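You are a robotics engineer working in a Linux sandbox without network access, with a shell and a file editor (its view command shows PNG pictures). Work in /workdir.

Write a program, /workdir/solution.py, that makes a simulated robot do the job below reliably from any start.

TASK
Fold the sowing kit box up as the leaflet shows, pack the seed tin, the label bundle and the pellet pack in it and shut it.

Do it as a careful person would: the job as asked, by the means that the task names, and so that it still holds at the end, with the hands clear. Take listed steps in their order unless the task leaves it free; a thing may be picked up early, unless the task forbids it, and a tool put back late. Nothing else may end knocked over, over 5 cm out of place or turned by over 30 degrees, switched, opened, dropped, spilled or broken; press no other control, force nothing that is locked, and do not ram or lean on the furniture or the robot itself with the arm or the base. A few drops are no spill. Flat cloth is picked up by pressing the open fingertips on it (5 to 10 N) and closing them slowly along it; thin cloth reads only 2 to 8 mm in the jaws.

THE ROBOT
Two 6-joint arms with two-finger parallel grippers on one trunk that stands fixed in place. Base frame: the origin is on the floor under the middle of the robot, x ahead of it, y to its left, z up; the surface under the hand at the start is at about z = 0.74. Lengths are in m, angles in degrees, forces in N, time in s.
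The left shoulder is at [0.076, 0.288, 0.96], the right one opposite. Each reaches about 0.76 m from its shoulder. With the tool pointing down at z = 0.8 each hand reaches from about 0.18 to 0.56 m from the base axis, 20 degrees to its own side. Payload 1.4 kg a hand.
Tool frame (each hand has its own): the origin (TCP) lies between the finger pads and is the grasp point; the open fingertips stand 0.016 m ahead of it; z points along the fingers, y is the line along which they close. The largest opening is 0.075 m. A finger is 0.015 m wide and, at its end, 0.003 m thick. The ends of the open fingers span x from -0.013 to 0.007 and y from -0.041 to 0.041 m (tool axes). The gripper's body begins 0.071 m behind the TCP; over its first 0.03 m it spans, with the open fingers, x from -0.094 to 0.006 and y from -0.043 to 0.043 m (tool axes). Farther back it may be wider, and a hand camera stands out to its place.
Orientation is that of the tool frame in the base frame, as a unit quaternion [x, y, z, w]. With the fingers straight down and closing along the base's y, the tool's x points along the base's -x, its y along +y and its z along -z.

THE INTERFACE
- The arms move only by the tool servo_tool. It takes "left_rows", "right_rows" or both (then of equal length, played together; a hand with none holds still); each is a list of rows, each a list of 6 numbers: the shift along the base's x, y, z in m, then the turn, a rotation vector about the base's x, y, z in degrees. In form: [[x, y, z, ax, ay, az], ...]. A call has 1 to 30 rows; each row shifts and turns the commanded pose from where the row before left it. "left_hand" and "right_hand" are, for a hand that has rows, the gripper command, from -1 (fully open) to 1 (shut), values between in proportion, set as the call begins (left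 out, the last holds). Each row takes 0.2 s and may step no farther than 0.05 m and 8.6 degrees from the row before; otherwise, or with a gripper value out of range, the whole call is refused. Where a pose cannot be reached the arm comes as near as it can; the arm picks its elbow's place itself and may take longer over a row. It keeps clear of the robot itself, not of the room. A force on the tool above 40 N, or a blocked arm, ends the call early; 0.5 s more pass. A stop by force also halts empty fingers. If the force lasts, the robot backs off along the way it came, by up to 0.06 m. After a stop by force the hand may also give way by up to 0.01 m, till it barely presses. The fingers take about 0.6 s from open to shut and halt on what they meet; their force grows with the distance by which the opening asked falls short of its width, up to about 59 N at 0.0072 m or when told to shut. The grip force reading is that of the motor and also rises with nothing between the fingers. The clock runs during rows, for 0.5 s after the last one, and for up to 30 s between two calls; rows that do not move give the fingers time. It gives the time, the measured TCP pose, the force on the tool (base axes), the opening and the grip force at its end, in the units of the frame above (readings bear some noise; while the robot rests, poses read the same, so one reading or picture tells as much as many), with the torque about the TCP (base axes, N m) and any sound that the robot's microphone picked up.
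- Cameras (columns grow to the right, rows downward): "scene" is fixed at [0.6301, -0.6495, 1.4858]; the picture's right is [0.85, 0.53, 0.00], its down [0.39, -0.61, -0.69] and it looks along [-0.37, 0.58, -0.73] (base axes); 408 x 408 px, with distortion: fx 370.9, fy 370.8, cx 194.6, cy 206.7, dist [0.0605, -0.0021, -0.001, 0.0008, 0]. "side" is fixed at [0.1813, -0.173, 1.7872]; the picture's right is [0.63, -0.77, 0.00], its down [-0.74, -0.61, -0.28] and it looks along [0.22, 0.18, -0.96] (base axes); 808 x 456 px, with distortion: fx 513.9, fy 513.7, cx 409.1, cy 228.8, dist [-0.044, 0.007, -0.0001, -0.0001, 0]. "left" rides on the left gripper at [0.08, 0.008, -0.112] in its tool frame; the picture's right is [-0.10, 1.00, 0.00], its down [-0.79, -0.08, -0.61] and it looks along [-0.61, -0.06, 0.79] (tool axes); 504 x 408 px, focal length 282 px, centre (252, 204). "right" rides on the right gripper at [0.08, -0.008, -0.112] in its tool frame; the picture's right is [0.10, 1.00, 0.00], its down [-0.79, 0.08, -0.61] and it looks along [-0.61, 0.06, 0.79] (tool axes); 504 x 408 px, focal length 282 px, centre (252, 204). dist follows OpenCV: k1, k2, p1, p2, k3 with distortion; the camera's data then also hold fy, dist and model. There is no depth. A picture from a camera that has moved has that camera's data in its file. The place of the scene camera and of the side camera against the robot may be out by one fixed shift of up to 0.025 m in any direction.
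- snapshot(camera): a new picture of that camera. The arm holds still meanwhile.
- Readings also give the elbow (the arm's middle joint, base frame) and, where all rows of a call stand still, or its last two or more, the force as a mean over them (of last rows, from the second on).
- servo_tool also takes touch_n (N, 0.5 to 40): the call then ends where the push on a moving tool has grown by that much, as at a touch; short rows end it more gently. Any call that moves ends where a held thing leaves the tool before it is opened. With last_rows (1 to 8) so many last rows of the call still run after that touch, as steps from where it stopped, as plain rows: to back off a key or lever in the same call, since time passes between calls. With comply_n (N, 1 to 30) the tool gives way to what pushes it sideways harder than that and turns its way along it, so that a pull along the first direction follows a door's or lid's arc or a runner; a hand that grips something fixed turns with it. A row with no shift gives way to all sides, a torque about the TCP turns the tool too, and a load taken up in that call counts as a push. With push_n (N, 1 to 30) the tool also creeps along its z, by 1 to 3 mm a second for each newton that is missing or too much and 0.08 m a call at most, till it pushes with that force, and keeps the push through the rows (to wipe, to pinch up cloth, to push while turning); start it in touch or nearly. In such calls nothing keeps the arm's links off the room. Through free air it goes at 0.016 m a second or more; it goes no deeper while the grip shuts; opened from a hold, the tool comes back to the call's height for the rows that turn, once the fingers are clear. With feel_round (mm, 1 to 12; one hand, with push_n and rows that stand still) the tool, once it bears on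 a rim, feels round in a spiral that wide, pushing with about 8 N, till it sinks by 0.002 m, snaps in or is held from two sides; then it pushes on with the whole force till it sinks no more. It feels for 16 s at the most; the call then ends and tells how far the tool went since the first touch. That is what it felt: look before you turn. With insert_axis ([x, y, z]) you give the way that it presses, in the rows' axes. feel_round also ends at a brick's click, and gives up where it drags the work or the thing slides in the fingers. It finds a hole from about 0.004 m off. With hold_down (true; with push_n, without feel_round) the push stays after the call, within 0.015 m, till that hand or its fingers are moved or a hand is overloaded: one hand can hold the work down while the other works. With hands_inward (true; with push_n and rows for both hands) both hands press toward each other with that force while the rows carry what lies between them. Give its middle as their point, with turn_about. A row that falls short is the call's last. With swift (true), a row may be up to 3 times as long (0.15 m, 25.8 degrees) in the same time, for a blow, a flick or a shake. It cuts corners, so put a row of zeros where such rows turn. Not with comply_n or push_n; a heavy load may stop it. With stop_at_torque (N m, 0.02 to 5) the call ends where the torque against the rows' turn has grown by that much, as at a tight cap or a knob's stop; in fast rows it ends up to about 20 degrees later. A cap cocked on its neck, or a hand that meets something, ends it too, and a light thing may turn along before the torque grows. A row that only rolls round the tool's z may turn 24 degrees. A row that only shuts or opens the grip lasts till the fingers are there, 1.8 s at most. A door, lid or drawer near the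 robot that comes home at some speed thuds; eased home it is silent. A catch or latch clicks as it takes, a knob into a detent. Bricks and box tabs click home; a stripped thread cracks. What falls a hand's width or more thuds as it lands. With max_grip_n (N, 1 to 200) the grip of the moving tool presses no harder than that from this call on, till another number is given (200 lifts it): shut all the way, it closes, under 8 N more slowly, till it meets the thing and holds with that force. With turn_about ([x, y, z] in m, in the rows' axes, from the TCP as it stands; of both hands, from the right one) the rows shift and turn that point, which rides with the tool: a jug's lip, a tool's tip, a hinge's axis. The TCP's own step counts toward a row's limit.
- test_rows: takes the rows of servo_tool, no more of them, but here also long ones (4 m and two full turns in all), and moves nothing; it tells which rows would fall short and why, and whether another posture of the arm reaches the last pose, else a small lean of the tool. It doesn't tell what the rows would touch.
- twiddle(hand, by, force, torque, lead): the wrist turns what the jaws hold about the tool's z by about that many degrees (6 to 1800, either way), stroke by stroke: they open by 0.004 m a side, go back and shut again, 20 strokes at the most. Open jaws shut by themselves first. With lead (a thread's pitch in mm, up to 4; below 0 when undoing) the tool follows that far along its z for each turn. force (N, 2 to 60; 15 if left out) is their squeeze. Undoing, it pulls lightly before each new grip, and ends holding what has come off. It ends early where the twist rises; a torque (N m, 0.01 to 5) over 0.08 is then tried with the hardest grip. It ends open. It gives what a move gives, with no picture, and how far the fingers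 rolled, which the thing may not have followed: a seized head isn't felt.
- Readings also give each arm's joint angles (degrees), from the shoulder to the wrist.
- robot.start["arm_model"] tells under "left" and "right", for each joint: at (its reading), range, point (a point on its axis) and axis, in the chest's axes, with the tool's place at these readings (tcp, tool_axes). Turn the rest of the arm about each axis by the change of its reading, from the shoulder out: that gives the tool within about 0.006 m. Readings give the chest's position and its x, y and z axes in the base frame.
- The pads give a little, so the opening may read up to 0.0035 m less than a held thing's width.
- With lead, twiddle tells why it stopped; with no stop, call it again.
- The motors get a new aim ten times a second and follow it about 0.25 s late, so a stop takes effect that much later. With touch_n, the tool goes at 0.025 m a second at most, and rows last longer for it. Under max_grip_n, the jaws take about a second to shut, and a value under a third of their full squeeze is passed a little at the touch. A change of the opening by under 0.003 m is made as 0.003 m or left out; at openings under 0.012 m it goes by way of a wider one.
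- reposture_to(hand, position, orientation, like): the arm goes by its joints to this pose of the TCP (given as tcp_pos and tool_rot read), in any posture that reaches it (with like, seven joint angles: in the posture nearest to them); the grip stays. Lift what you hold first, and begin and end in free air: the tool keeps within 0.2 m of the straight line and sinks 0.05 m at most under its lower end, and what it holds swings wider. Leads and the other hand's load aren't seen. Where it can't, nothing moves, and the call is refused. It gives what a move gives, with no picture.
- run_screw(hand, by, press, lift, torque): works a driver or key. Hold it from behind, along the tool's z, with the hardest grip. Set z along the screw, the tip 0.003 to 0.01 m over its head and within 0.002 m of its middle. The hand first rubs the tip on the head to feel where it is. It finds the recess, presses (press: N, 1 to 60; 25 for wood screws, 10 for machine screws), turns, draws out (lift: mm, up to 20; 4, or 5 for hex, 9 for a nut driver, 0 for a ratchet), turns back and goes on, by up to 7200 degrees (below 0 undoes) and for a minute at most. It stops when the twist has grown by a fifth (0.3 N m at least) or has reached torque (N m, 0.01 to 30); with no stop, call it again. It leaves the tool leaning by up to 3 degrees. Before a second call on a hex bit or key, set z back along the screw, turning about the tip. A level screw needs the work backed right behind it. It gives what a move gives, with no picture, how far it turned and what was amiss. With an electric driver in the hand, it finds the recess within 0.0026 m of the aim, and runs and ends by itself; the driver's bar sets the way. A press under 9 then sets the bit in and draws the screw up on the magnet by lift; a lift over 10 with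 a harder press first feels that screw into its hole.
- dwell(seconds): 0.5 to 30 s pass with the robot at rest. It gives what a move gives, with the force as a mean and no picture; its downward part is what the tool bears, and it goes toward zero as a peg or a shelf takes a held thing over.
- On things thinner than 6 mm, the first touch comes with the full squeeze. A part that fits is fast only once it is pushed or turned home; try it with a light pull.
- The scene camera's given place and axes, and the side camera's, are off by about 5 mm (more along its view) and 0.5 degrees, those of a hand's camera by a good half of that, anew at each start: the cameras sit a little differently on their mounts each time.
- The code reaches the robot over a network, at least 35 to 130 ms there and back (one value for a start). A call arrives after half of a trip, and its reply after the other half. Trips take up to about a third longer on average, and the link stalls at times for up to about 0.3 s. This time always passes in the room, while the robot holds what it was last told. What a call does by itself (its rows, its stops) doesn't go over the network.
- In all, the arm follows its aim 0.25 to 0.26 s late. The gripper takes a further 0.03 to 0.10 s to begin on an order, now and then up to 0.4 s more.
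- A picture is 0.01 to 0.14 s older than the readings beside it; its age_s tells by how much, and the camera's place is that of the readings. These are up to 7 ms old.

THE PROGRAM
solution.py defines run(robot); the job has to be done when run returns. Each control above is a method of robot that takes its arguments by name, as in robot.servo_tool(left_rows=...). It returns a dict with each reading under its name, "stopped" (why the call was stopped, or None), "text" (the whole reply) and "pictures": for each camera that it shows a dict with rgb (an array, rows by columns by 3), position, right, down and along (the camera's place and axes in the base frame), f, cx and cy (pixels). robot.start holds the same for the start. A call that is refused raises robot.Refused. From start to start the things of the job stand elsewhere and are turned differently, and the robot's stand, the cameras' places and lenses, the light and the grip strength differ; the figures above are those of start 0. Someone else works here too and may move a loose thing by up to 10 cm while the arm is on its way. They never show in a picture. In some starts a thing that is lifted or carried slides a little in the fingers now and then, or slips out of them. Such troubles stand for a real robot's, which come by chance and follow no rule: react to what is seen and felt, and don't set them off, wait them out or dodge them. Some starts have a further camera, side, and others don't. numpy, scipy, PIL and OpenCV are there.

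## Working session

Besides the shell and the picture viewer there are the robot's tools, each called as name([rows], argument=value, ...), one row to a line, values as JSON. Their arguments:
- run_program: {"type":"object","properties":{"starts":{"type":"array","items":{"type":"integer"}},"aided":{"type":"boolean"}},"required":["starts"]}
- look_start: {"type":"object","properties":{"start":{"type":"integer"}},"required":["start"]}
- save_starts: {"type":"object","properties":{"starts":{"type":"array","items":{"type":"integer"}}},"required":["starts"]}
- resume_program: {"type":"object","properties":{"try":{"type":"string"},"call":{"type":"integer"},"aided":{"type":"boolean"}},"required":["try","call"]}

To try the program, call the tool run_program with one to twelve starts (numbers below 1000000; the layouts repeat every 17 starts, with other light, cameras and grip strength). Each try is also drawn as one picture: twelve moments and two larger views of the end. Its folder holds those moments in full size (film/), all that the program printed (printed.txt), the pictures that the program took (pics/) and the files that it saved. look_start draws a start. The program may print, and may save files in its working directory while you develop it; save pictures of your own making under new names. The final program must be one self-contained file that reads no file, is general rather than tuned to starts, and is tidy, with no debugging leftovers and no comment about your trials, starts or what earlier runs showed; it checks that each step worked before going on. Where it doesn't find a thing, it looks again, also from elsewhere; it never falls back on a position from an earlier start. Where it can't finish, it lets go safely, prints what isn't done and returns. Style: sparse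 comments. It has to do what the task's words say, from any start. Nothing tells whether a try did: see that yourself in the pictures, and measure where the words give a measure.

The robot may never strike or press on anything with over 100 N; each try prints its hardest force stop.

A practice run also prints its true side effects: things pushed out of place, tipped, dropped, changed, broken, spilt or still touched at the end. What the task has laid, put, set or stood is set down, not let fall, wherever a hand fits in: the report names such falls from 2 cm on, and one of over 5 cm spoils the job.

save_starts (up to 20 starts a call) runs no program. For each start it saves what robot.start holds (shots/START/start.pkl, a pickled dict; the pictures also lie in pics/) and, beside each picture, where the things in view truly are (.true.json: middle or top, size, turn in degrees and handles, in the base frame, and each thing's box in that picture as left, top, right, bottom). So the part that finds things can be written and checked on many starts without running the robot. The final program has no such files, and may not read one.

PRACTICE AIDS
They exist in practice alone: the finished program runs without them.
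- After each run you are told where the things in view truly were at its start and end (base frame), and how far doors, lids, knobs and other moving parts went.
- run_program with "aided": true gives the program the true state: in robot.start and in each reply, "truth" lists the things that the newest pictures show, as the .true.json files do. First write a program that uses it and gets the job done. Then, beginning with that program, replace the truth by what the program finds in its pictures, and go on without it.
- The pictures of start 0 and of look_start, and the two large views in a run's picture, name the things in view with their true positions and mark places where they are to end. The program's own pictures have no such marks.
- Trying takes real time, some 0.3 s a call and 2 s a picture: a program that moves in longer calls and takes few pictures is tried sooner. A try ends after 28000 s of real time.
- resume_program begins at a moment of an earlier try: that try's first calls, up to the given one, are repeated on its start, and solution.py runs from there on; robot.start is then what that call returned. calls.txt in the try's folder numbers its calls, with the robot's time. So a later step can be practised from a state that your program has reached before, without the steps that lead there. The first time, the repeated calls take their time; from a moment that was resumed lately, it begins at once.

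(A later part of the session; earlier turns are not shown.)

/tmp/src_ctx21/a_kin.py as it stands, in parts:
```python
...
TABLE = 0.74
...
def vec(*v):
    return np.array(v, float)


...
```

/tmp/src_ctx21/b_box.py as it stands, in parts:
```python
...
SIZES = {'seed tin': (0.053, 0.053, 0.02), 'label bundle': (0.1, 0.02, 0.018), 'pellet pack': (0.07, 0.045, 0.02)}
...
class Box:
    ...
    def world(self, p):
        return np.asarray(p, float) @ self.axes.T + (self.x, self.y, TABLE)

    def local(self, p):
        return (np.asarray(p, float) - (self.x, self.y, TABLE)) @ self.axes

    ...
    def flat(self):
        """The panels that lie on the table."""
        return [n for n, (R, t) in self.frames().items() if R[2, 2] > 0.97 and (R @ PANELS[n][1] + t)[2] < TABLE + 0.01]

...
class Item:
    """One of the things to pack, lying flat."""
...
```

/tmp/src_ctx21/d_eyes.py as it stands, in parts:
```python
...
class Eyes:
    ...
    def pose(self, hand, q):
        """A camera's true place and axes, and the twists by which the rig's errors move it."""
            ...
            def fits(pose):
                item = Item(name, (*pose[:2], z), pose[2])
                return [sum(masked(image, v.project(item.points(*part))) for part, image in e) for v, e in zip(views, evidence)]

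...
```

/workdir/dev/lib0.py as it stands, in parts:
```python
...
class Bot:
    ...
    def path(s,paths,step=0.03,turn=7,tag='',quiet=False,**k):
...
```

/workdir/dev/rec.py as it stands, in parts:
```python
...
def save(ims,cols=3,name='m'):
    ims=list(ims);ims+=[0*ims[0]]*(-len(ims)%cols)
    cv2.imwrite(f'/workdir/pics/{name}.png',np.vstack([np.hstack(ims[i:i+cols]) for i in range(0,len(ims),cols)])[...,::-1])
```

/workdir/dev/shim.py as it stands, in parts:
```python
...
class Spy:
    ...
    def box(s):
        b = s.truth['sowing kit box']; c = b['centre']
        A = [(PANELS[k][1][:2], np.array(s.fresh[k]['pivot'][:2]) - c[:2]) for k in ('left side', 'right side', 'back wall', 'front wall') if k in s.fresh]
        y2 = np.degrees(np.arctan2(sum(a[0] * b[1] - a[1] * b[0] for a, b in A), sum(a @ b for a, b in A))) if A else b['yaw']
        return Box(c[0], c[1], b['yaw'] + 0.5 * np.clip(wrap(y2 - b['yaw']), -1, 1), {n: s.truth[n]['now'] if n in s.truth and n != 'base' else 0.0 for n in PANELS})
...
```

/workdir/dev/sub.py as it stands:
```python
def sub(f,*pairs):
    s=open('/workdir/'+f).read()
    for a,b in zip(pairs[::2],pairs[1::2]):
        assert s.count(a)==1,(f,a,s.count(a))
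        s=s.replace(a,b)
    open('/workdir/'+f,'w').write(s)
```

View /workdir/runs/093_start118/film.png

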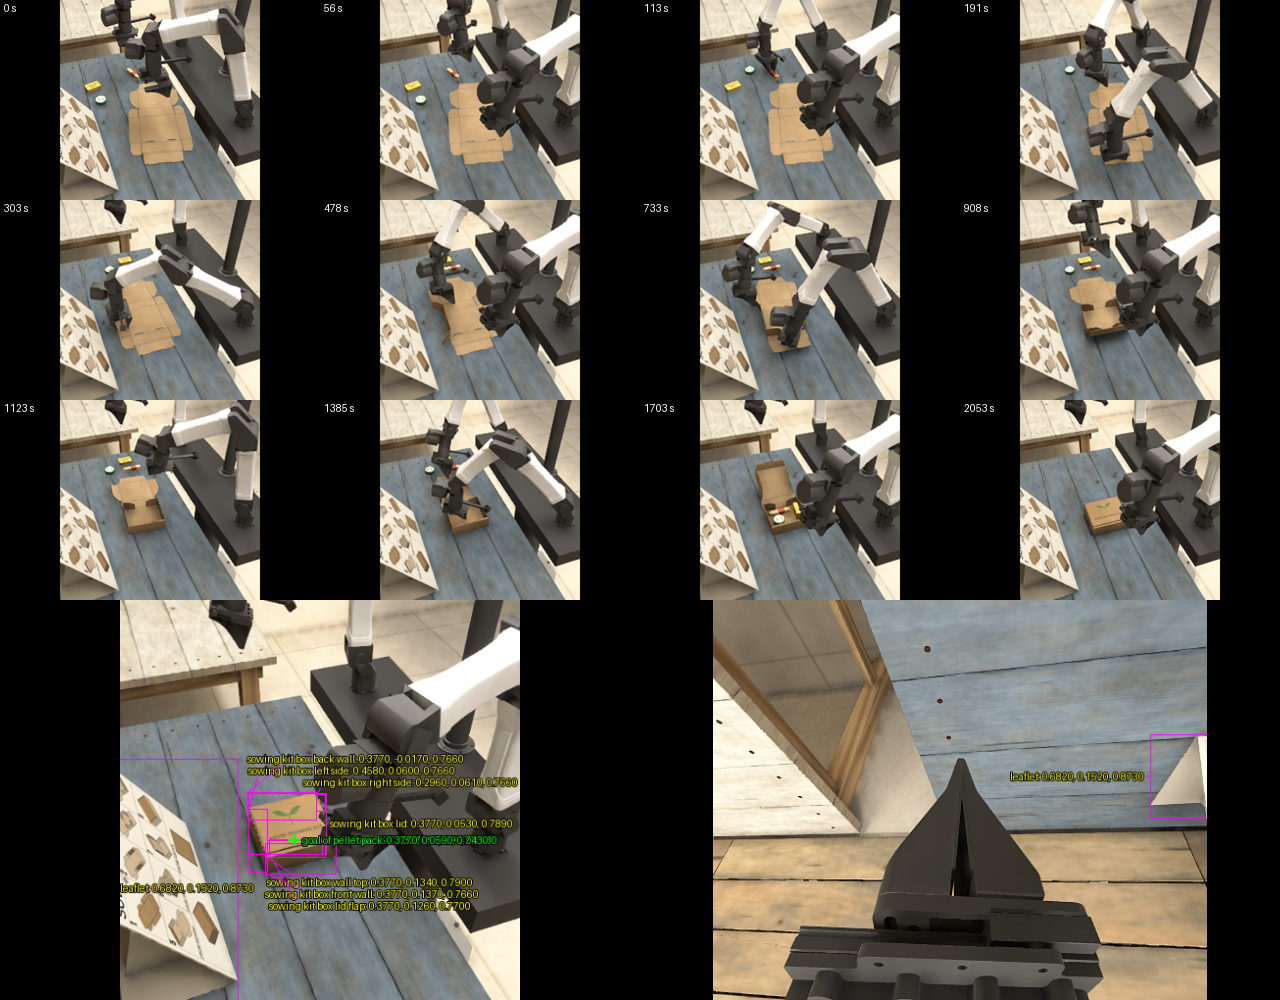

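```bash
cd /workdir && cat src/i_look.py && ls runs/093_start118/pics | tail -90 | tr '\n' ' ' && ./sx 093 && grep -n "def \|^class " src/d_eyes.py
```

```text
    def view(self, hand, target, azimuth, elevation, distance, heading=0, width=0):
        """Takes a picture of a place from about this direction."""
        swing, rise, share, spin = grid((0, -15, 15, -30, 30), (0, -8, 8, 16), (1, 0.9, 0.8, 0.7), range(-45, 46, 15))
        frame = leaning(azimuth + swing, 90 - elevation - rise, heading + spin)
        R = frame @ rot(EY, 21)
        q, margin = ik(hand, target - frame[..., 2] * (distance * share)[:, None] - R @ self.eyes.mounts[hand][0], R)
        cost = 0.15 * np.abs(swing) + 0.4 * np.abs(rise) + 40 * (1 - share) + 0.1 * np.abs(spin)
        keywords = dict(width=WIDE, slabs=self.box.slabs(), tip=-0.1)
        q = self.choose([(c, hand, a[None], m + 8 * (m > 6), keywords, a) for c, a, m in zip(cost, q, margin)], 'a viewpoint')
        self.travel(hand, q, width, rest=2)
        return self.eyes.take(hand)

    def note_items(self, views, names=SIZES, leeway=0.0):
        """Notes where things are seen, unless that is about where they were, and forgets those whose place shows bare."""

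        def allowed(place):
            return self.on_table(place) > -0.04 and self.leaflet.gap(np.r_[place, 0][None]) > 0

        for name in names:
            seen = self.eyes.spot(views, name, self.box, allowed)
            if seen:
                if name not in self.items or np.linalg.norm(seen.place - self.items[name].place) >= leeway:
                    self.items[name] = seen
            elif name in self.items:
                top, packed = self.items[name].points()[16:], self.packed(name)
                top = (top + top.mean(0)) / 2
                shown = [sample((v.brown if packed else v.bare).astype('f4'), v.project(top)) * ~blocked(self.box, v.place, top) for v in views]
                if np.mean(shown, axis=1).max() > 0.8:
                    del self.items[name]

    def survey(self):
        """Finds the blank, the errors of arms and cameras, the table, the leaflet and the things."""
        eyes, views = self.eyes, []
        for hand in HANDS:
            self.park(OTHER[hand])
            y = 0.04 + 0.2 * SIDE[hand]
            first = View(hand, self.arms.robot.start['pictures'][hand], eyes.mounts[hand], WIDE, np.zeros(2, 'f4'))
            views += [self.view(hand, vec(0.44, y, TABLE), 180, 65, 0.45, 0, WIDE), self.view(hand, vec(0.56, y, TABLE), 180, 55, 0.52, 0, WIDE)]
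            eyes.sight_fingers(views[-2:] + [first])
            views += [self.view(hand, vec(0.4, y + d, TABLE), 180, 82, 0.4, heading) for d, heading in ((0.08, 80), (-0.08, -80))]
        for view in views:
            eyes.place(view)
        self.box = eyes.locate(views[::4] + views[2::4], self.box, (0.16, 0.3), 180, 0.02)
        self.park('left')
        views.append(self.view('right', self.box.world(vec(0, 0.02, 0)), -110, 55, 0.42, 45))
        reverse = Box(*self.box.world(vec(0, 0.13, 0))[:2], wrap(self.box.yaw + 180))
        self.box = eyes.calibrate(views[:4] + views[:3:-1], [self.box, reverse])
        self.table = find_table(views, self.box)
        self.leaflet = find_leaflet(views) or self.leaflet
        self.note_items(views)
        self.home = self.homes()[0]

    def homes(self):
        """Poses in which both hands get at all of the box, and no flap ends just at the table's edge."""
        yaw, y = (0, -0.04) if abs(self.box.yaw) < 90 else (180, 0.06)
        xs = np.arange(0.1, 0.45, 0.002)
        near = xs[np.argmax(self.on_table(np.c_[xs, 0 * xs + y]) > 0)]
        x = max(near + 0.154, 0.385) if near < 0.264 else max(near + 0.1, 0.372)
        return [Box(x + dx, y + dy, yaw + turn) for dx, dy, turn in ((0, 0, 0), (0, 0.03, 0), (-0.012, -0.02, 0), (0, 0, 10), (0, 0, -10))]

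    def calibrate(self):
        """Refines the errors of arms and cameras where the work is done."""
        views = []
        for hand in HANDS:
            self.park(OTHER[hand])
            middle = self.box.world(vec(0, 0.06, 0)) + 0.08 * SIDE[hand] * EY
            for azimuth, elevation, distance, heading in ((180, 70, 0.38, 0), (100, 55, 0.3, -70), (-110, 65, 0.3, 70), (150, 80, 0.27, 0)):
                views.append(self.view(hand, middle, SIDE[hand] * azimuth, elevation, distance, SIDE[hand] * heading))
        self.box, self.calibrated = self.eyes.calibrate(views, [self.box]), True

    def look(self, changed=(), loose=()):
        """Finds the box, these creases and the things anew."""
        self.let_go()
        self.taken = None
        names = list(changed) + list(loose) or list(PANELS)
        corners = np.vstack([self.box.corners(n) for c in names for n in family(c)])
        target = (corners.min(0) + corners.max(0)) / 2
        views = []
        for hand in sorted(HANDS, key=lambda h: self.arms.pose(h)[0][2]):
            views.append(self.view(hand, target, 125 * SIDE[hand], 52, 0.4))
        self.relocate(self.eyes.track(views, self.box, list(changed), list(loose)))
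        if self.box.angles['front wall'] > 80:
            self.box = self.box.bent(ROLLED)
        else:
            self.arms.clicks = 0
        wall, lid = self.box.angles['back wall'], self.box.angles['lid']
        if wall > SPRUNG_BACK and wall + lid < 150:
            self.box = self.box.but(back_wall=SPRUNG_BACK, lid=wall + lid - SPRUNG_BACK)
        self.note_items(views, leeway=0.024)

    def search(self, name):
        """Looks all over the table for a thing."""
        for hand, x, y, heading in (('right', 0.5, -0.2, 0), ('right', 0.4, -0.25, 80), ('right', 0.62, -0.15, -40), ('right', 0.35, -0.1, -80),
                                    ('left', 0.45, 0.2, 0), ('left', 0.4, 0.35, 80), ('left', 0.55, 0.05, -60)):
            self.park(OTHER[hand])
            self.note_items([self.view(hand, vec(x, y, TABLE), 180, 90 - 70 * (x - 0.2), 0.45, heading)])
            if name in self.items:
                return
666_right.json 666_right.png 668_left.json 668_left.png 683_left.json 683_left.png 685_right.json 685_right.png 706_right.json 706_right.png 709_left.json 709_left.png 751_left.json 751_left.png 753_right.json 753_right.png 780_left.json 780_left.png 782_right.json 782_right.png 805_left.json 805_left.png 807_right.json 807_right.png 834_left.json 834_left.png 836_right.json 836_right.png 866_right.json 866_right.png 869_left.json 869_left.png 873_right.json 873_right.png 895_right.json 895_right.png 897_left.json 897_left.png 901_right.json 901_right.png 923_right.json 923_right.png 925_left.json 925_left.png 929_right.json 929_right.png 945_left.json 945_left.png 947_right.json 947_right.png 951_right.json 951_right.png 953_right.json 953_right.png 955_right.json 955_right.png 957_right.json 957_right.png 960_left.json 960_left.png 962_left.json 962_left.png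 965_left.json 965_left.png 968_right.json 968_right.png 970_right.json 970_right.png 972_right.json 972_right.png 974_right.json 974_right.png 977_left.json 977_left.png 979_left.json 979_left.png 982_left.json 982_left.png 986_right.json 986_right.png 988_right.json 988_right.png 990_right.json 990_right.png 992_right.json 992_right.png 995_left.json 995_left.png 997_left.json 997_left.png === 093_start107
turn left front ear in 2@355; <DONE> 
=== 093_start108
<TROUBLE seed tin lies otherwise than it seemed> pack seed tin 2@731; pack seed tin 3@748; <DONE> 
=== 093_start109
turn left front ear in 2@344; <TROUBLE stopped in row 1 (left hand): force on tool passed its> <REACH no way to carry label bundle to box> pack label bundle 2@865; pack label bundle 3@892; <DONE> 
=== 093_start110
<TROUBLE stopped in row 4 (right hand): force on tool passed it> lift left side 2@180; <DONE> 
=== 093_start111
<DONE> 
=== 093_start112
push left side upright 2@438; push right side upright 2@460; fold right lid wing in 2@657; <TROUBLE label bundle lies otherwise than it seemed> pack label bundle 2@831; pack label bundle 3@846; pack label bundle 4@861; <DONE> 
=== 093_start113
turn left back ear in 2@459; push right side upright 2@481; <   surprise left side 85 64 -534> <   surprise left front ear 90 12 941> <   surprise left side 64 100 3807> lift right lid wing 2@600; lift right lid wing 3@617; lift right lid wing 4@634; <DONE> 
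=== 093_start114
<TROUBLE label bundle is not in jaws> put label bundle aside 2@62; <TROUBLE label bundle has moved> <TROUBLE stopped in row 4 (left hand): force on tool passed its> lift left lid wing 2@520; lift right lid wing 2@556; <REACH no way to carry pellet pack to box> pack pellet pack 2@786; pack pellet pack 3@810; <DONE> 
=== 093_start115
push left side upright 2@401; <   surprise front wall 48 44 513> lift left lid wing 2@513; lift right lid wing 2@544; <TROUBLE stopped in row 1 (right hand): force on tool passed it> pack seed tin 2@743; pack label bundle 2@783; pack label bundle 3@800; pack label bundle 4@816; pack label bundle 5@833; <DONE> 
=== 093_start116
push left side upright 2@477; lift right lid wing 2@619; pack label bundle 2@861; <DONE> 
=== 093_start117
<DONE> 
=== 093_start118
lift left side 2@160; turn right front ear in 2@359; <TROUBLE stopped in row 5 (right hand): held thing left tool; t> find pellet pack 2@902; find pellet pack 3@919; find pellet pack 4@936; find pellet pack 5@953; find pellet pack 6@970; find pellet pack 7@987; find pellet pack 8@1004; find pellet pack 9@1021; <DONE> 
13:def sample(image, uv):
18:def outline_points(step=0.006):
42:def family(name):
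47:def swing(box, name):
51:def blocked(box, eye, points, names=PANELS, ahead=0.0):
65:def masked(image, uv):
77:class View:
80:    def __init__(self, hand, picture, mount, width, tint=None):
114:    def project(self, points):
118:    def rays(self, uv):
121:    def ground(self, uv, z):
125:    def slope(self, points, normals):
131:    def edges(self, box, names):
149:    def rims(self, box, names, reach):
166:    def cover(self, box):
172:    def agreement(self, box, names):
183:    def evidence(self, name, box):
194:def camera_axes(picture):
198:def turning(axis, point):
203:class Eyes:
206:    def __init__(self, arms):
222:    def part(hand):
225:    def builds(self):
229:    def take(self, hand):
236:    def pose(self, hand, q):
245:    def place(self, view):
249:    def sight_fingers(self, views):
270:    def locate(self, views, box, reach, turn, step=0.012):
286:    def fit(self, views, box, reaches, creases=(), names=PANELS, calibrate=False):
321:    def calibrate(self, views, guesses):
341:    def scan(self, views, box, names, angles, gain=0):
347:    def trace(self, views, box, changed, loose):
364:    def track(self, views, box, changed, loose):
367:        def score(state):
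383:    def spot(self, views, name, box, allowed):
394:            def fits(pose):
398:            def refined(pose):
413:def plan_view(views, step=0.004):
420:def find_table(views, box):
438:def find_leaflet(views):
```

```bash
cd /workdir && sed -n 60,135p src/d_eyes.py; sed -n 180,193p src/d_eyes.py; sed -n 380,412p src/d_eyes.py; grep -n "class Item" -A62 src/b_box.py; grep -n "SIZES =" -A6 src/*.py; ls runs/093_start118/pics/*.png | sed 's/.*\///' | sort -n | tail -75 | tr '\n' ' '
```

```text
        crossing = origin[:2] + along[:, None] * local[:, :2]
        hit |= (along < limit) & (along > 0) & ((crossing @ hull[:, :2].T + hull[:, 2]).max(1) < 0)
    return hit


def masked(image, uv):
    """The sum of an image over the convex hull of these pixels."""
    low = np.maximum(np.floor(uv.min(0)), 0).astype(int)
    window = image[low[1]:max(int(uv[:, 1].max()) + 1, 0), low[0]:max(int(uv[:, 0].max()) + 1, 0)]
    if not window.size:
        return 0.0
    fine = 4 if window.size < 3000 else 1
    mask = np.zeros((fine * window.shape[0], fine * window.shape[1]), 'u1')
    cv2.fillConvexPoly(mask, cv2.convexHull((((uv - low) * fine - 0.5) * 8).astype('i4')), 255, shift=3)
    return float((cv2.resize(mask, window.shape[::-1], interpolation=cv2.INTER_AREA) * window).sum()) / 255


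class View:
    """A picture from a hand's camera. Colours are judged against the tint that the table has in that camera."""

    def __init__(self, hand, picture, mount, width, tint=None):
        self.hand, self.f, self.centre = hand, picture['f'], vec(picture['cx'], picture['cy'])
        tool = camera_axes(picture) @ mount[1].T
        self.joints = ik(hand, picture['position'] - tool @ mount[0], tool, NOMINAL)[0]
        self.play = np.zeros(6)
        self.rgb = np.asarray(picture['rgb'], 'f4') + 3
        self.place, self.axes = mount
        self.free = np.ones(self.rgb.shape[:2], 'f4')
        shape = hand_points(hand, round(width, 3))
        shape = shape[(shape[:, 0] < 0.009) & (shape[:, 2] > -0.09)]
        fingers = [shape[(shape[:, 1] * s >= 0) & (shape[:, 2] > -0.06)] for s in (-1, 1)]
        for part in fingers + [shape[shape[:, 2] < -0.06] * (1, 1.1, 1)]:
            cv2.fillConvexPoly(self.free, cv2.convexHull(self.project(part).astype('i4')), 0)
        self.free = cv2.erode(self.free, np.ones((13, 13)))
        free = self.free > 0
        red, green, blue = cv2.split(cv2.GaussianBlur(self.rgb, (0, 0), 0.7))
        hue = np.log(np.dstack([red / blue, green * green / (red * blue)]))
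        if tint is None:
            lit = hue[free & (green > 85) & (blue < 245)]
            tint = np.median(lit[lit[:, 0] < np.percentile(lit[:, 0], 3) + 0.18], axis=0)
        self.tint, (self.warm, leaf) = tint, cv2.split(hue - tint)
        self.table = free & (self.warm < 0.14) & (leaf < 0.25) & (green > 45) & (blue < 245)
        self.brown = free & (self.warm > np.where(red > 250, 0.28, 0.42)) & (leaf > -0.2) & (leaf < 0.3)
        self.white = free & ~self.table & ~self.brown & (np.abs(leaf) < 0.2) & (blue > 130)
        level = np.median(green[self.table]) if self.table.any() else 130
        self.bare = self.table & (green < min(1.4 * level, (level + 255) / 2))
        self.glare = free & ~self.table & (green > 238)
        self.keys = {'seed tin': free & (leaf > 0.3) & (self.warm < 0.35) & (green > 25),
                     'label bundle': free & (leaf < -0.2) & (self.warm > 0.8),
                     'pellet pack': free & (leaf > np.where(self.glare, 0.19, 0.3)) & (self.warm > 0.45)}
        self.card = self.brown.astype('f4') - self.table
        self.sides = self.card - (self.white & ((red < 250) | (self.warm < 0.17)))
        self.gradient = np.dstack(np.gradient(cv2.GaussianBlur(np.log(green), (0, 0), 0.6))[::-1])

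    def project(self, points):
        p = (points - self.place) @ self.axes
        return p[..., :2] / np.maximum(p[..., 2:], 0.01) * self.f + self.centre

    def rays(self, uv):
        return np.c_[(uv - self.centre) / self.f, np.ones(len(uv))] @ self.axes.T

    def ground(self, uv, z):
        rays = self.rays(uv)
        return self.place + rays * (z - self.place[2]) / np.minimum(rays[:, 2:], -0.01)

    def slope(self, points, normals):
        """How the picture of each point moves along a normal as the point moves."""
        depth = (points - self.place) @ self.axes[:, 2]
        along = ((self.project(points) - self.centre) * normals).sum(1)
        return np.c_[self.f * normals, -along] @ self.axes.T / depth[:, None]

    def edges(self, box, names):
        """The visible edge points of these panels: places, pixels, normals, panels, which have no card beyond, which are cut."""
        parts = []
        for name in names:
            (R, t), (points, out, _, _, cut) = box.frames()[name], MARKS[name]
            score += 25 * (np.minimum(contrast / 0.06, 1) - 0.3).sum()
        return score

    def evidence(self, name, box):
        """Pictures of what speaks for and against a thing, each with the part of it that it bears on."""
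        key = self.keys[name]
        if name == 'label bundle':
            body = key | (self.brown | self.white) & ~self.cover(box)
            return [((0.95,), body.astype('f4') - self.bare), ((0.22, BAND_OFFSET), 4 * key - 2 * self.free)]
        if name == 'seed tin':
            return [((), np.maximum(1.5 * key, 0.8 * (self.white | self.table & ~self.bare)) - self.bare - self.brown)]
        return [((), np.maximum(key, 0.5 * self.glare) - self.table - (self.brown & ~self.glare))]


                    best = self.trace(views, bent, changed, loose + [name])
        return best

    def spot(self, views, name, box, allowed):
        """Finds a thing by its colour and fits its outline, or returns None."""
        evidence, seeds, best = [v.evidence(name, box) for v in views], [], (0.45, None)
        for view in views:
            _, _, stats, centres = cv2.connectedComponentsWithStats(cv2.dilate(view.keys[name].astype('u1'), np.ones((3, 3))))
            for place in view.ground(centres[1:][stats[1:, 4] > 40] + 0.5, TABLE + 0.014):
                if allowed(place) and all(np.linalg.norm(place - s) > 0.02 for s in seeds):
                    seeds.append(place)
        for x, y, _ in seeds:
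            z = TABLE + CARD * (slab_gap(vec((x, y, TABLE)), box.slabs()) < 0.002)

            def fits(pose):
                item = Item(name, (*pose[:2], z), pose[2])
                return [sum(masked(image, v.project(item.points(*part))) for part, image in e) for v, e in zip(views, evidence)]

            def refined(pose):
                for step in np.repeat((0.008, 0.004, 0.002, 0.001, 0.0005), 3):
                    pose = max(pose + step * moves, key=lambda p: sum(fits(p)))
                return pose

            moves, offset = np.r_[[[0, 0, 0]], np.eye(3), -np.eye(3)] * (1, 1, 1000), BAND_OFFSET * (name == 'label bundle')
            starts = [max((vec(x - offset * cosd(a), y - offset * sind(a), a) for a in range(first, first + 180, 15)), key=lambda p: sum(fits(p)))
                      for first in (0, 180)[:1 + (offset > 0)]]
            pose = max(map(refined, starts), key=lambda p: sum(fits(p)))
            item = Item(name, (*pose[:2], z), pose[2])
            areas = [cv2.contourArea(cv2.convexHull(v.project(item.points()).astype('f4'))) for v in views]
            best = max(best, ((np.array(fits(pose)) / (np.array(areas) + 50)).max(), item), key=lambda b: b[0])
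        return best[1]


152:class Item:
153-    """One of the things to pack, lying flat."""
154-
155-    def __init__(self, name, place, yaw):
156-        self.name, self.place, self.yaw = name, np.asarray(place, float), yaw
157-        self.size, self.round = vec(*SIZES[name]), name == 'seed tin'
158-
159-    def slab(self):
160-        half = self.size * (0.5, 0.5, 0)
161-        return rot(EZ, self.yaw), self.place, -half, self.size - half
162-
163-    def outline(self, length=1.0, offset=0.0):
164-        """Points round its foot and its top, or round a share of its length, in its own frame."""
165-        angles = np.arange(0, 360, 22.5)
166-        ring = np.c_[cosd(angles), sind(angles)]
167-        ring = ring if self.round else np.clip(2 * ring, -1, 1) * (length, 1)
168-        return np.vstack([np.c_[ring / 2, 0 * angles + z] for z in (0, 1)]) * self.size + offset * EX
169-
170-    def points(self, *part):
171-        return self.outline(*part) @ rot(EZ, self.yaw).T + self.place
172-
173-    def holds(self):
174-        return [0] if self.round else self.size[0] * vec(0, -0.18, 0.18, -0.33, 0.33)
175-
176-    def beyond(self, along, heading, past):
177-        """The place so far past the edge of its top, going one way from a point of its long axis."""
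178-        axes = rot(EZ, self.yaw)
179-        line = vec(along, 0, self.size[2]) + np.arange(0, 0.12, 0.001)[:, None] * (heading @ axes)
180-        out = np.hypot(*line.T[:2]) - self.size[0] / 2 if self.round else (np.abs(line) - self.size / 2)[:, :2].max(1)
181-        return self.place + axes @ line[np.argmax(out > past)]
182-
183-
184-class Leaflet:
185-    """The leaflet's stand, as a board that leans back from the line between its two front feet."""
186-
187-    def __init__(self, right, left):
188-        self.middle, self.half = (right + left) / 2, np.linalg.norm(left - right) / 2
189-        along = unit(left - right)
190-        self.axes = np.c_[np.cross(along, EZ), along, EZ]
191-
192-    def gap(self, spheres):
193-        x, y, z = np.moveaxis((spheres[..., :3] - self.middle) @ self.axes, -1, 0)
194-        out = np.stack([z * sind(LEAFLET_LEAN) - x * cosd(LEAFLET_LEAN), np.abs(y) - self.half, z - LEAFLET_HEIGHT], -1)
195-        return (np.linalg.norm(np.maximum(out, 0), axis=-1) + np.minimum(out.max(-1), 0) - spheres[..., 3]).min(-1)
src/b_box.py:9:SIZES = {'seed tin': (0.053, 0.053, 0.02), 'label bundle': (0.1, 0.02, 0.018), 'pellet pack': (0.07, 0.045, 0.02)}
src/b_box.py-10-
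src/b_box.py-11-
src/b_box.py-12-def mirrored(half):
src/b_box.py-13-    return half + [(-x, y) for x, y in half[::-1]]
src/b_box.py-14-
src/b_box.py-15-
869_left.png 873_right.png 895_right.png 897_left.png 901_right.png 923_right.png 925_left.png 929_right.png 945_left.png 947_right.png 951_right.png 953_right.png 955_right.png 957_right.png 960_left.png 962_left.png 965_left.png 968_right.png 970_right.png 972_right.png 974_right.png 977_left.png 979_left.png 982_left.png 986_right.png 988_right.png 990_right.png 992_right.png 995_left.png 997_left.png 1000_left.png 1003_right.png 1005_right.png 1007_right.png 1009_right.png 1012_left.png 1014_left.png 1017_left.png 1020_right.png 1023_right.png 1025_right.png 1027_right.png 1030_left.png 1032_left.png 1035_left.png 1038_right.png 1040_right.png 1042_right.png 1044_right.png 1047_left.png 1049_left.png 1052_left.png 1055_right.png 1057_right.png 1059_right.png 1061_right.png 1065_left.png 1067_left.png 1070_left.png 1073_right.png 1075_right.png 1077_right.png 1079_right.png 1082_left.png 1084_left.png 1087_left.png 1090_right.png 1092_right.png 1094_right.png 1096_right.png 1099_left.png 1101_left.png 1105_left.png 1144_right.png 1146_left.png 
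```

```bash
cd /workdir && python - <<'E'
from PIL import Image
import numpy as np
d='runs/093_start118/pics/'
n=['945_left','947_right','951_right','960_left','965_left','1099_left']
W=Image.new('RGB',(504*3,408*2))
for i,a in enumerate(n): W.paste(Image.open(d+a+'.png'),((i%3)*504,(i//3)*408))
W.save('/tmp/m.png')
E
./seg 093_start118 866 886
```

```text
#866 R[23 456 87] w75 f[-1 0 0]
HOVER #867 t1578 cpu0.0 box 381 52 180.0 err 0.7 -0.7 -0.0 FW=90 WT=80 IW=100 BW=40(-3) L=0(+4) LF=57(+3) LS=92?(+2) LFE=90 LBE=97? LLW=103(+4) RS=92?(-2) RFE=90 RBE=94 RLW=103 ed tin[5 1] bundle[-11 2]-1 t pack[-1 -3]0
#868 R[30 457 32] w75 f[0 0 -1]
#869 R[30 455 30] w75 f[0 0 0]
#870 R[29 454 29] w75 f[1 1 -1]
#871 R[28 454 4] w75 f[3 -1 0]
#872 R[28 454 4] w75 f[0 0 0]
#873 R[29 453 3] w44 f[-2 0 0]
#874 R[29 453 3] w44 f[-1 -1 0]
  held 44.1
#875 R[145 282 70] w44 f[-1 -1 0]
#876 R[92 9 71] w44 f[-1 -2 0]
#877 R[56 -1 69] w14 f[-2 -3 0]  stopped in row 5 (right hand): the held thing left the tool; the commanded pose is now the measured one
TROUBLE stopped in row 5 (right hand): the held thing left the tool; the commanded pose is now the measured one
#878 L[13 -328 241] w0 f[1 0 0]
#879 R[55 -6 74] w0 f[-1 -2 0]
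#880 R[55 -7 174] w0 f[1 1 -1]
#881 R[16 433 243] w0 f[-1 0 0]
#882 L[65 -52 297] w0 f[0 1 0]
#884 R[63 202 294] w0 f[-1 0 0]
LOOK #885 t1617 cpu1.1 box 380 52 180.1 err 0.3 -0.7 0.1 FW=90 WT=80 IW=100 BW=40?(-3) L=0(+4) LF=57(+3) LS=92(+2) LFE=90 LBE=97? LLW=103(+4) RS=92(-2) RFE=90 RBE=94 RLW=103 bundle[-12 2]-1 MISSING pellet pack
STEP find the pellet pack 1
#886 L[16 -329 243] w0 f[1 0 0]
```

View /tmp/m.png

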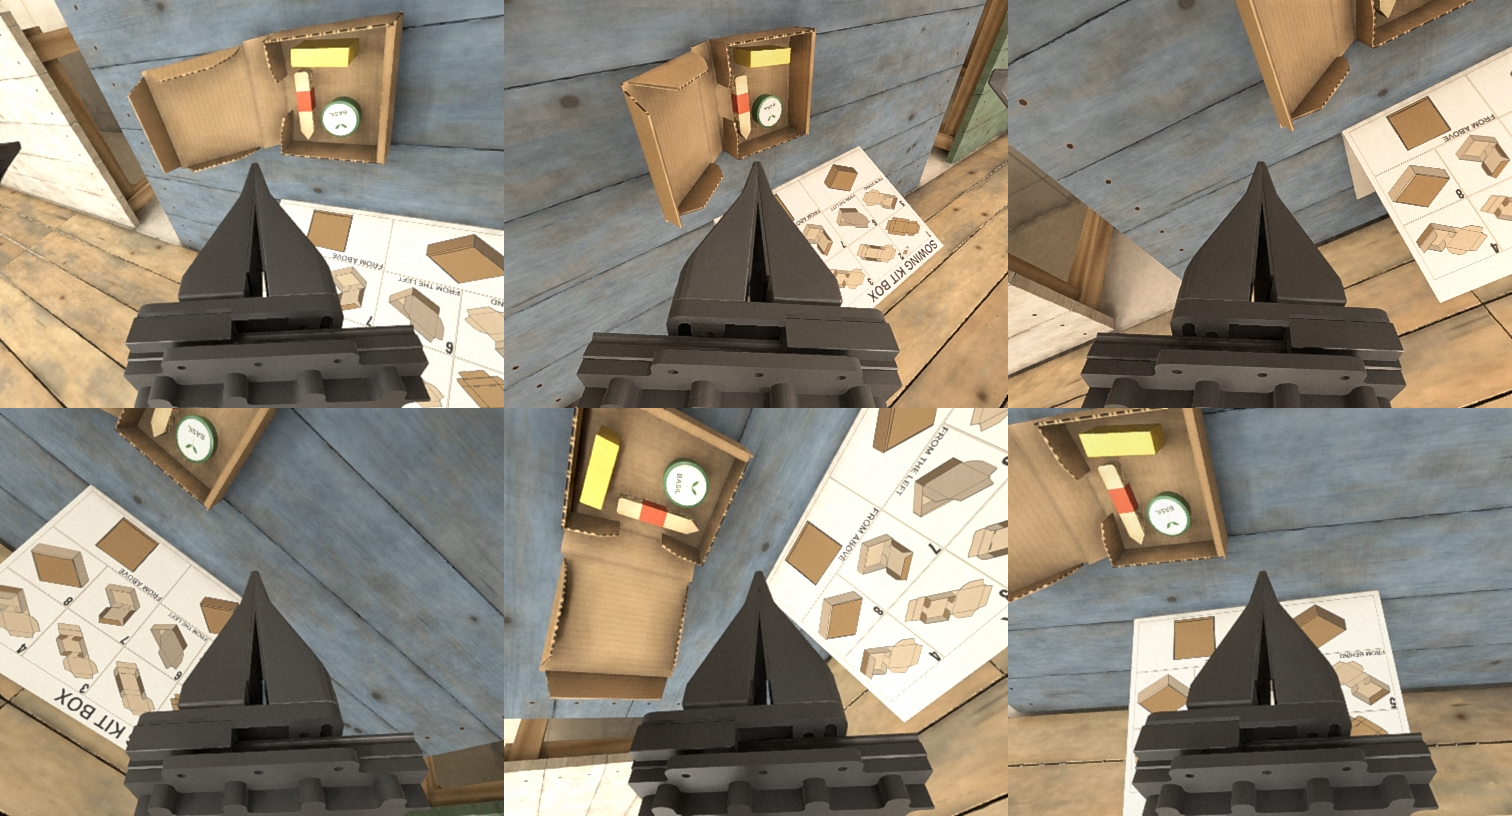

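```bash
cd /workdir && ls dev | tr '\n' ' '; echo; cat dev/rec.py | head -50; sed -n 1,78p dev/shim.py; sed -n 203,248p src/d_eyes.py; grep -n "Item(" src/*.py | cut -c1-170
```

```text
build.py c1.py c2.py c3.py c4.py c5.py c6.py c7.py c8.py cf.py col.py cp.py dry.py dryclean.py e1.py e2.py e3.py e4.py e5.py e6.py edges.py edges2.py expa.py far.py feas.py fit0.py fit1.py fit2.py fr.py geo.py hs.py it.py jl.py kin.py kin0.py l1.py l2.py land.py lf.py lib0.py lidest.py lifts.py lo.py mkexp.py mont.py old_pincer.py old_two.py p1.py pk.py pl.py plan.py poses.json pp.py pu.py rec.py res.pkl shim.py shim_old.py slot.py sub.py sv.py t1.py t10.py t11.py t12.py t13.py t14.py t15.py t16.py t2.py t3.py t4.py t5.py t6.py t7.py t8.py t9.py tk.py top.py tuck.py tv.py v0.py v1.py 
import sys;sys.path.insert(0,'/workdir/dev')
from plan import *
import cv2,json
def records(run):
    f=open(glob.glob(f'/workdir/runs/{run}*/rec.pkl')[0],'rb');out=[]
    try:
        while True: out.append(pickle.load(f))
    except EOFError: return out
def job_of(d,run=None):
    class R: start=pickle.load(open('/workdir/shots/0/start.pkl','rb'))
    j=Job(R());restore(j,d);return j
def views_of(r,j):
    V=[]
    for h,p,w in r['shots']:
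        p=dict(p);p['rgb']=cv2.imdecode(np.frombuffer(p['rgb'],'u1'),1)
        v=View(h,p,j.eyes.mounts[h],w,j.eyes.tints.get(h));j.eyes.tints[h]=v.tint;j.eyes.place(v);V.append(v)
    return V
def true_box(r):
    s=Spy.__new__(Spy);s.truth=r['truth'];s.fresh={k:r['truth'][k] for k in r['seen']};return s.box()
def draw(v,box=None,items=(),k=1):
    im=cv2.resize(np.clip(v.rgb,0,255).astype('u1'),None,fx=k,fy=k,interpolation=cv2.INTER_CUBIC)
    if box:
        p,uv,n,o,outer,_=v.edges(box,PANELS)
        for a,b in zip(uv,outer): cv2.circle(im,tuple((a*k*16-8).astype(int)),12,(255,0,0) if b else (0,255,0),-1,cv2.LINE_AA,4)
    for i in items:
        for sh in (1,0.22)[:1+('bundle' in i.name)]: cv2.polylines(im,[cv2.convexHull((v.project(i.points(sh))*k*16-8).astype('i4'))],True,(255,0,255),1,cv2.LINE_AA,4)
    return im
def save(ims,cols=3,name='m'):
    ims=list(ims);ims+=[0*ims[0]]*(-len(ims)%cols)
    cv2.imwrite(f'/workdir/pics/{name}.png',np.vstack([np.hstack(ims[i:i+cols]) for i in range(0,len(ims),cols)])[...,::-1])


import pickle, time, zlib
from PIL import Image
np.set_printoptions(precision=4, suppress=True, linewidth=170)
OFF0 = {'left': np.array([-0.6, -0.09, 0.01, -0.27, 2.12, -2.8]), 'right': np.array([0.29, 0.12, 0.14, 0.64, -1.96, -2.59])}
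_f = None
MOCK = globals().get('MOCK', False)
STATES = pickle.loads(zlib.decompress(STATE_BYTES)) if STATE_BYTES else []
STATE = STATES[0] if STATES else None
def say(*a):
    global _f
    if _f is None: _f = open('out.txt', 'w')
    print(*a, file=_f, flush=True)
def fmt(v, n=1): return '[' + ' '.join(f'{x:.{n}f}' for x in v) + ']'
SHORT = {n: ''.join(w[0] for w in n.split()).upper() for n in PANELS}
class Spy:
    def __init__(s, robot):
        s.robot = robot; s.start = robot.start; s.Refused = robot.Refused; s.n = 0; s.truth = {}; s.fresh = {}; s.job = None; s.log = []; s.last = robot.start; s.verbose = True; s.note(robot.start); s.prev = ''
        s.aim = {h: (np.array(s.start[h + '_tcp_pos']), Rot.from_quat(s.start[h + '_tool_rot']).as_matrix()) for h in HANDS}; s.states = {}
        if STATE: s.n = STATE['n']; s.aim = dict(STATE['aim']); s.truth = {**STATE['truth'], **s.truth}
    def keep(s):
        j = s.job
        s.pics = pickle.dumps({h: {k: v for k, v in s.start['pictures'][h].items() if k != 'rgb'} for h in HANDS})
        pickle.dump(dict(n=s.n, aim=dict(s.aim), truth=dict(s.truth), holder=j.holder, held_at=j.held_at, pictures=s.pics, job=plain(j),
                         reading={k: v for k, v in s.last.items() if k not in ('pictures', 'text', 'truth')}), open('states.pkl', 'ab'))
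    def note(s, r):
        t = r.get('truth')
        if t: s.fresh = {x['name'].replace('sowing kit box ', ''): x for x in t}; s.truth.update(s.fresh)
    def box(s):
        b = s.truth['sowing kit box']; c = b['centre']
        A = [(PANELS[k][1][:2], np.array(s.fresh[k]['pivot'][:2]) - c[:2]) for k in ('left side', 'right side', 'back wall', 'front wall') if k in s.fresh]
        y2 = np.degrees(np.arctan2(sum(a[0] * b[1] - a[1] * b[0] for a, b in A), sum(a @ b for a, b in A))) if A else b['yaw']
        return Box(c[0], c[1], b['yaw'] + 0.5 * np.clip(wrap(y2 - b['yaw']), -1, 1), {n: s.truth[n]['now'] if n in s.truth and n != 'base' else 0.0 for n in PANELS})
    def state(s):
        if 'sowing kit box' not in s.truth: return ''
        b = s.box(); t = s.truth['sowing kit box']['tilt']
        return f'box {b.x*1e3:.0f} {b.y*1e3:.0f} {b.yaw:.1f}' + (f' tilt{t}' if t else ''), {SHORT[n]: round(a) for n, a in b.angles.items()}
    def servo_tool(s, **k):
        r = s.robot.servo_tool(**k); s.n += 1; s.note(r); s.last = r
        for h in HANDS:
            if True:
                p, R = s.aim[h]
                for row in k.get(h + '_rows', []): p = p + row[:3]; R = Rot.from_rotvec(row[3:], degrees=True).as_matrix() @ R
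                s.aim[h] = (np.array(r[h + '_tcp_pos']), Rot.from_quat(r[h + '_tool_rot']).as_matrix()) if r['stopped'] else (p, R)
        s.keep()
        odd = [f'{k}: {str(v)[:90]}' for k, v in r.items() if k not in s.start and 'joints allow' not in k and 'mean force' not in k and 'so far' not in k]
        if s.verbose or odd:
            o = f'#{s.n}'; st = s.state()
            for h in HANDS:
                if h + '_rows' in k and s.job:
                    a = s.job.arms; a.reading = r; b = s.box() if st else s.job.box
                    o += f" {h[0].upper()}{fmt(b.local(a.point(h, NOSE)) * 1e3, 0) if b else ''} w{r[h + '_width'] * 1e3:.0f} f{fmt(-np.array(r[h + '_force']) @ (b.axes if b else np.eye(3)), 0)}"
            if st:
                if s.prev:
                    o += ' ' + ' '.join(f'{n}={a}' for n, a in st[1].items() if a != s.prev[1][n]) + (' ' + st[0] if st[0] != s.prev[0] else '')
                s.prev = st
            if any('would meet' in x for x in odd):
                a = s.job.arms; P = {}
                for h in HANDS:
                    p, R = a.aim[h]
                    for row in k.get(h + '_rows', []): p = p + row[:3]; R = Rot.from_rotvec(row[3:], degrees=True).as_matrix() @ R
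                    P[h] = arm_spheres(h, ik(h, p, R, NOMINAL)[0], a.width(h))
                odd.append(f'GAP {sphere_gap(*P.values()):.3f} trunk {min(trunk_gap(x) for x in P.values()):.3f}')
            say(o, *odd)
        return r
    def reposture_to(s, hand, position, orientation):
        r = s.robot.reposture_to(hand=hand, position=position, orientation=orientation); s.n += 1; s.note(r); s.last = r
        s.aim[hand] = np.array(position), Rot.from_quat(orientation).as_matrix(); s.keep()
        say(f'#{s.n} reposture', hand, fmt((np.array(r[hand + '_tcp_pos']) - position) * 1e3), r['stopped']); return r
    def dwell(s, seconds):
        r = s.robot.dwell(seconds=seconds); s.n += 1; s.note(r); s.last = r; s.keep(); say(f'#{s.n} dwell', r.get('heard', '')); return r
    def snapshot(s, camera):
        r = s.robot.snapshot(camera=camera); s.n += 1; s.note(r); s.shot = r; s.keep(); return r
    def photo(s, camera, name):
        r = s.snapshot(camera); Image.fromarray(r['pictures'][camera]['rgb']).save(name + '.png')
        s.log.append((camera, name, {k: v for k, v in {**s.last, **r}.items() if k != 'text'})); pickle.dump(s.log, open('log.pkl', 'wb'))
    def summary(s):
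class Eyes:
    """The hand cameras. The rig holds, for each arm, the errors of its build and of its camera's mount (degrees and mm)."""

    def __init__(self, arms):
        self.arms, self.mounts, self.tints = arms, {}, {}
        self.rig, self.certainty = np.zeros(RIG_SIZE), np.diag(np.tile(RIG_SPREAD, 2) ** -2.0)
        sag = self.certainty @ np.tile(-0.7 * (np.arange(len(RIG_SPREAD)) == TILT.start + 1), 2)
        for hand in HANDS:
            (p, R), picture = arms.read(hand), arms.reading['pictures'][hand]
            self.mounts[hand] = (picture['position'] - p) @ R, R.T @ camera_axes(picture)
            # Whatever an arm's errors, its readings are about right straight ahead of its shoulder.
            ahead = shoulder(hand) + (0.29, 0, -0.08)
            twists = self.pose(hand, ik(hand, ahead, DOWN)[0])[2]
            twists[CAMERA_SHIFT.start:] = 0
            J = (np.cross(twists[:, :3], ahead) + twists[:, 3:]) / 0.002
            self.certainty[self.part(hand), self.part(hand)] += J @ J.T
        self.rig = self.known = np.linalg.solve(self.certainty, sag)

    @staticmethod
    def part(hand):
        return slice(0, RIG_SIZE // 2) if hand == 'left' else slice(RIG_SIZE // 2, RIG_SIZE)

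    def builds(self):
        errors = zip(HANDS, self.rig.reshape(2, -1))
        return {h: (NOMINAL[h][0] + e[SHIFT] / 1000, rot(EX, e[TILT][0]) @ rot(EY, e[TILT][1]), e[ZEROS]) for h, e in errors}

    def take(self, hand):
        picture = self.arms.call('snapshot', camera=hand)['pictures'][hand]
        view = View(hand, picture, self.mounts[hand], self.arms.width(hand), self.tints.get(hand))
        self.tints[hand] = view.tint
        self.place(view)
        return view

    def pose(self, hand, q):
        """A camera's true place and axes, and the twists by which the rig's errors move it."""
        error, (place, axes) = self.rig[self.part(hand)], self.mounts[hand]
        p, R, points, joints = chain(hand, q, self.builds())
        place = p + R @ (place + error[CAMERA_SHIFT] / 1000)
        twists = [*map(turning, joints, points), *np.eye(6)[3:] / 1000, turning(EX, points[0]), turning(EY, points[0]),
                  *np.c_[0 * R, R.T / 1000], *[turning(a, place) for a in R.T]]
        return place, R @ Rot.from_rotvec(error[CAMERA_TURN], degrees=True).as_matrix() @ axes, np.array(twists)

    def place(self, view):
        view.place, view.axes, twists = self.pose(view.hand, view.joints + view.play)
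        return twists

src/d_eyes.py:395:                item = Item(name, (*pose[:2], z), pose[2])
src/d_eyes.py:407:            item = Item(name, (*pose[:2], z), pose[2])
src/h_items.py:30:                    found.append((total[n], hand, R[i], points[i], Item(item.name, places[k[n]], yaws[k[n]])))
src/h_items.py:152:        self.items[name] = Item(name, item.place + way, item.yaw)
src/h_items.py:174:            there = Item(name, (x, y, TABLE), yaw)
src/h_items.py:195:                self.items[name] = Item(name, box.world(self.box.local(item.place)), item.yaw + box.yaw - self.box.yaw)
src/h_items.py:202:            slots = {n: Item(n, box.world(vec(mirror * x, y, CARD)), box.yaw + yaw) for n, (x, y, yaw) in PLACES.items() if not self.packed(n)}
src/h_items.py:206:                there = Item(name, slot.place + box.axes @ (dx, dy, 0), slot.yaw + turn)
```

```bash
cd /workdir && python - <<'E'
import sys
sys.path.insert(0,'/workdir/dev')
from sub import sub
sub('src/b_box.py',
'''    """One of the things to pack, lying flat."""

    def __init__(self, name, place, yaw):
        self.name, self.place, self.yaw = name, np.asarray(place, float), yaw
        self.size, self.round = vec(*SIZES[name]), name == 'seed tin'
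''',
'''    """One of the things to pack, lying flat or standing on its long edge."""

    def __init__(self, name, place, yaw, on_edge=False):
        self.name, self.place, self.yaw, self.on_edge = name, np.asarray(place, float), yaw, on_edge
        self.size, self.round = vec(*SIZES[name])[[0, 2, 1] if on_edge else [0, 1, 2]], name == 'seed tin'

    def at(self, place, yaw):
        return Item(self.name, place, yaw, self.on_edge)
''')
sub('src/d_eyes.py',
"        for x, y, _ in seeds:\n", "        for (x, y, _), on_edge in itertools.product(seeds, (False, True)[:1 + (name == 'pellet pack')]):\n",
"                item = Item(name, (*pose[:2], z), pose[2])\n                return", "                item = Item(name, (*pose[:2], z), pose[2], on_edge)\n                return",
"            item = Item(name, (*pose[:2], z), pose[2])\n            areas", "            item = Item(name, (*pose[:2], z), pose[2], on_edge)\n            areas",
"            best = max(best, ((np.array(fits(pose)) / (np.array(areas) + 50)).max(), item), key=lambda b: b[0])\n",
"            SCORES.append((on_edge, item, np.array(fits(pose)), np.array(areas)))\n            best = max(best, ((np.array(fits(pose)) / (np.array(areas) + 50)).max() - 0.2 * on_edge, item), key=lambda b: b[0])\n")
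sub('src/h_items.py',
"Item(item.name, places[k[n]], yaws[k[n]])", "item.at(places[k[n]], yaws[k[n]])",
"Item(name, item.place + way, item.yaw)", "item.at(item.place + way, item.yaw)",
"Item(name, (x, y, TABLE), yaw)", "item.at((x, y, TABLE), yaw)",
"Item(name, box.world(self.box.local(item.place)), item.yaw + box.yaw - self.box.yaw)", "item.at(box.world(self.box.local(item.place)), item.yaw + box.yaw - self.box.yaw)",
"there = Item(name, slot.place + box.axes @ (dx, dy, 0), slot.yaw + turn)", "there = self.items[name].at(slot.place + box.axes @ (dx, dy, 0), slot.yaw + turn)")
E
cat dev/plan.py | head -30; grep -n "rec.pkl" -B12 -A6 dev/shim.py | cut -c1-220; grep -n "def plain" -A22 dev/shim.py | cut -c1-200
```

```text
"""Offline planning helpers: exec the sources with a fake robot."""
import glob,pickle,sys,time
import numpy as np
G={'__name__':'sol','MOCK':True,'STATE_BYTES':None}
src=''.join(open(f).read() for f in sorted(glob.glob('/workdir/src/*.py')))+open('/workdir/dev/shim.py').read()
exec(compile(src,'src','exec'),G);globals().update({k:v for k,v in G.items() if not k.startswith('__')})
LOG=[]
G['say']=lambda *a:LOG.append(' '.join(map(str,a)))
class Planned(Exception): pass
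def planner(box,leaflet=((0.616,-0.056),(0.530,0.362)),edge=0.15):
    class R: start=pickle.load(open('/workdir/shots/0/start.pkl','rb'))
    job=Job(R());job.box=box;job.leaflet=Leaflet(vec(*leaflet[0],TABLE),vec(*leaflet[1],TABLE))
    job.table=np.array([[-1,0,edge],[1,0,-1.],[0,1,-1],[0,-1,-1]])
    def stop(*a,**k): raise Planned
    job.take_hold=job.let_go=job.park=stop
    pair=job.pair
    def spy(*a,**k):
        r=pair(*a,**k);LOG.append(f'score {r[2]:.1f}');return r
    job.pair=spy
    return job
def attempt(box,fn,*a,**k):
    LOG.clear();job=planner(box,**k);t=time.time()
    try: getattr(job,fn)(*a)
    except Planned: pass
    except Trouble as e: LOG.append('NO')
    return ' '.join(LOG)+f' ({time.time()-t:.1f}s)'
TRAY=dict(left_side=89,right_side=89,left_front_ear=90,right_front_ear=90,left_back_ear=85,right_back_ear=85,front_wall=90,wall_top=88,inner_wall=92)
def why(box,fn,*a):
    job=planner(box)
    def pair(works,spots,states,press,push,what):
84-                leaflet=(j.leaflet.middle - j.leaflet.half * j.leaflet.axes[:, 1], j.leaflet.middle + j.leaflet.half * j.leaflet.axes[:, 1]),
85-                items={n: (i.place, i.yaw) for n, i in j.items.items()}, flags=(j.arms.clicks, j.calibrated), righted=set(j.righted),
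86-                eyes=(e.rig, e.known, e.certainty, dict(e.tints), e.mounts), adrift=dict(j.arms.adrift))
87-def restore(j, d):
88-    j.box = Box(*d['box']); j.home = d['home'] and Box(*d['home']); j.table = d['table']; j.leaflet = Leaflet(*d['leaflet'])
89-    j.items = {n: Item(n, *v) for n, v in d['items'].items()}; j.arms.clicks, j.calibrated = d['flags']; j.righted = set(d.get('righted', ()))
90-    e = j.eyes; j.arms.adrift = dict(d['adrift'])
91-    if len(d['eyes'][0]) == 24:
92-        e.tints, e.mounts = d['eyes'][3:]; e.rig = e.known = np.concatenate([np.r_[r[:6], np.zeros(5), r[6:]] for r in d['eyes'][0].reshape(2, 12)])
93-    else: e.rig, e.known, e.certainty, e.tints, e.mounts = d['eyes']
94-    if j.home: MEASURED.update(e.builds())
95-def record(kind, **k):
96:    pickle.dump(dict(kind=kind, **k), open('rec.pkl', 'ab'))
97-class Stop(Exception): pass
98-class DevJob(Job):
99-    def __init__(j, robot):
100-        global STATE
101-        if STATES and not MOCK: STATE = min(STATES, key=lambda d: abs(d['reading']['t'] - robot.start['t']) + 1e3 * sum(np.linalg.norm(vec(*d['reading'][h + '_tcp_pos']) - robot.start[h + '_tcp_pos']) for h in HANDS)
102-        j.spy = spy = Spy(robot); spy.verbose = OPT['verbose']; j.shots = []; j.seen = {}
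81:def plain(j):
82-    e = j.eyes
83-    return dict(box=(j.box.x, j.box.y, j.box.yaw, dict(j.box.angles)), home=j.home and (j.home.x, j.home.y, j.home.yaw), table=j.table,
84-                leaflet=(j.leaflet.middle - j.leaflet.half * j.leaflet.axes[:, 1], j.leaflet.middle + j.leaflet.half * j.leaflet.axes[:, 1]),
85-                items={n: (i.place, i.yaw) for n, i in j.items.items()}, flags=(j.arms.clicks, j.calibrated), righted=set(j.righted),
86-                eyes=(e.rig, e.known, e.certainty, dict(e.tints), e.mounts), adrift=dict(j.arms.adrift))
87-def restore(j, d):
88-    j.box = Box(*d['box']); j.home = d['home'] and Box(*d['home']); j.table = d['table']; j.leaflet = Leaflet(*d['leaflet'])
89-    j.items = {n: Item(n, *v) for n, v in d['items'].items()}; j.arms.clicks, j.calibrated = d['flags']; j.righted = set(d.get('righted', ()))
90-    e = j.eyes; j.arms.adrift = dict(d['adrift'])
91-    if len(d['eyes'][0]) == 24:
92-        e.tints, e.mounts = d['eyes'][3:]; e.rig = e.known = np.concatenate([np.r_[r[:6], np.zeros(5), r[6:]] for r in d['eyes'][0].reshape(2, 12)])
93-    else: e.rig, e.known, e.certainty, e.tints, e.mounts = d['eyes']
94-    if j.home: MEASURED.update(e.builds())
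95-def record(kind, **k):
96-    pickle.dump(dict(kind=kind, **k), open('rec.pkl', 'ab'))
97-class Stop(Exception): pass
98-class DevJob(Job):
99-    def __init__(j, robot):
100-        global STATE
101-        if STATES and not MOCK: STATE = min(STATES, key=lambda d: abs(d['reading']['t'] - robot.start['t']) + 1e3 * sum(np.linalg.norm(vec(*d['reading'][h + '_tcp_pos']) - robot.start[h + '_tcp_po
102-        j.spy = spy = Spy(robot); spy.verbose = OPT['verbose']; j.shots = []; j.seen = {}
103-        if STATE and 'left' not in spy.start.get('pictures', {}) or STATE: spy.start = {**spy.start, 'pictures': pickle.loads(STATE['pictures'])}
```

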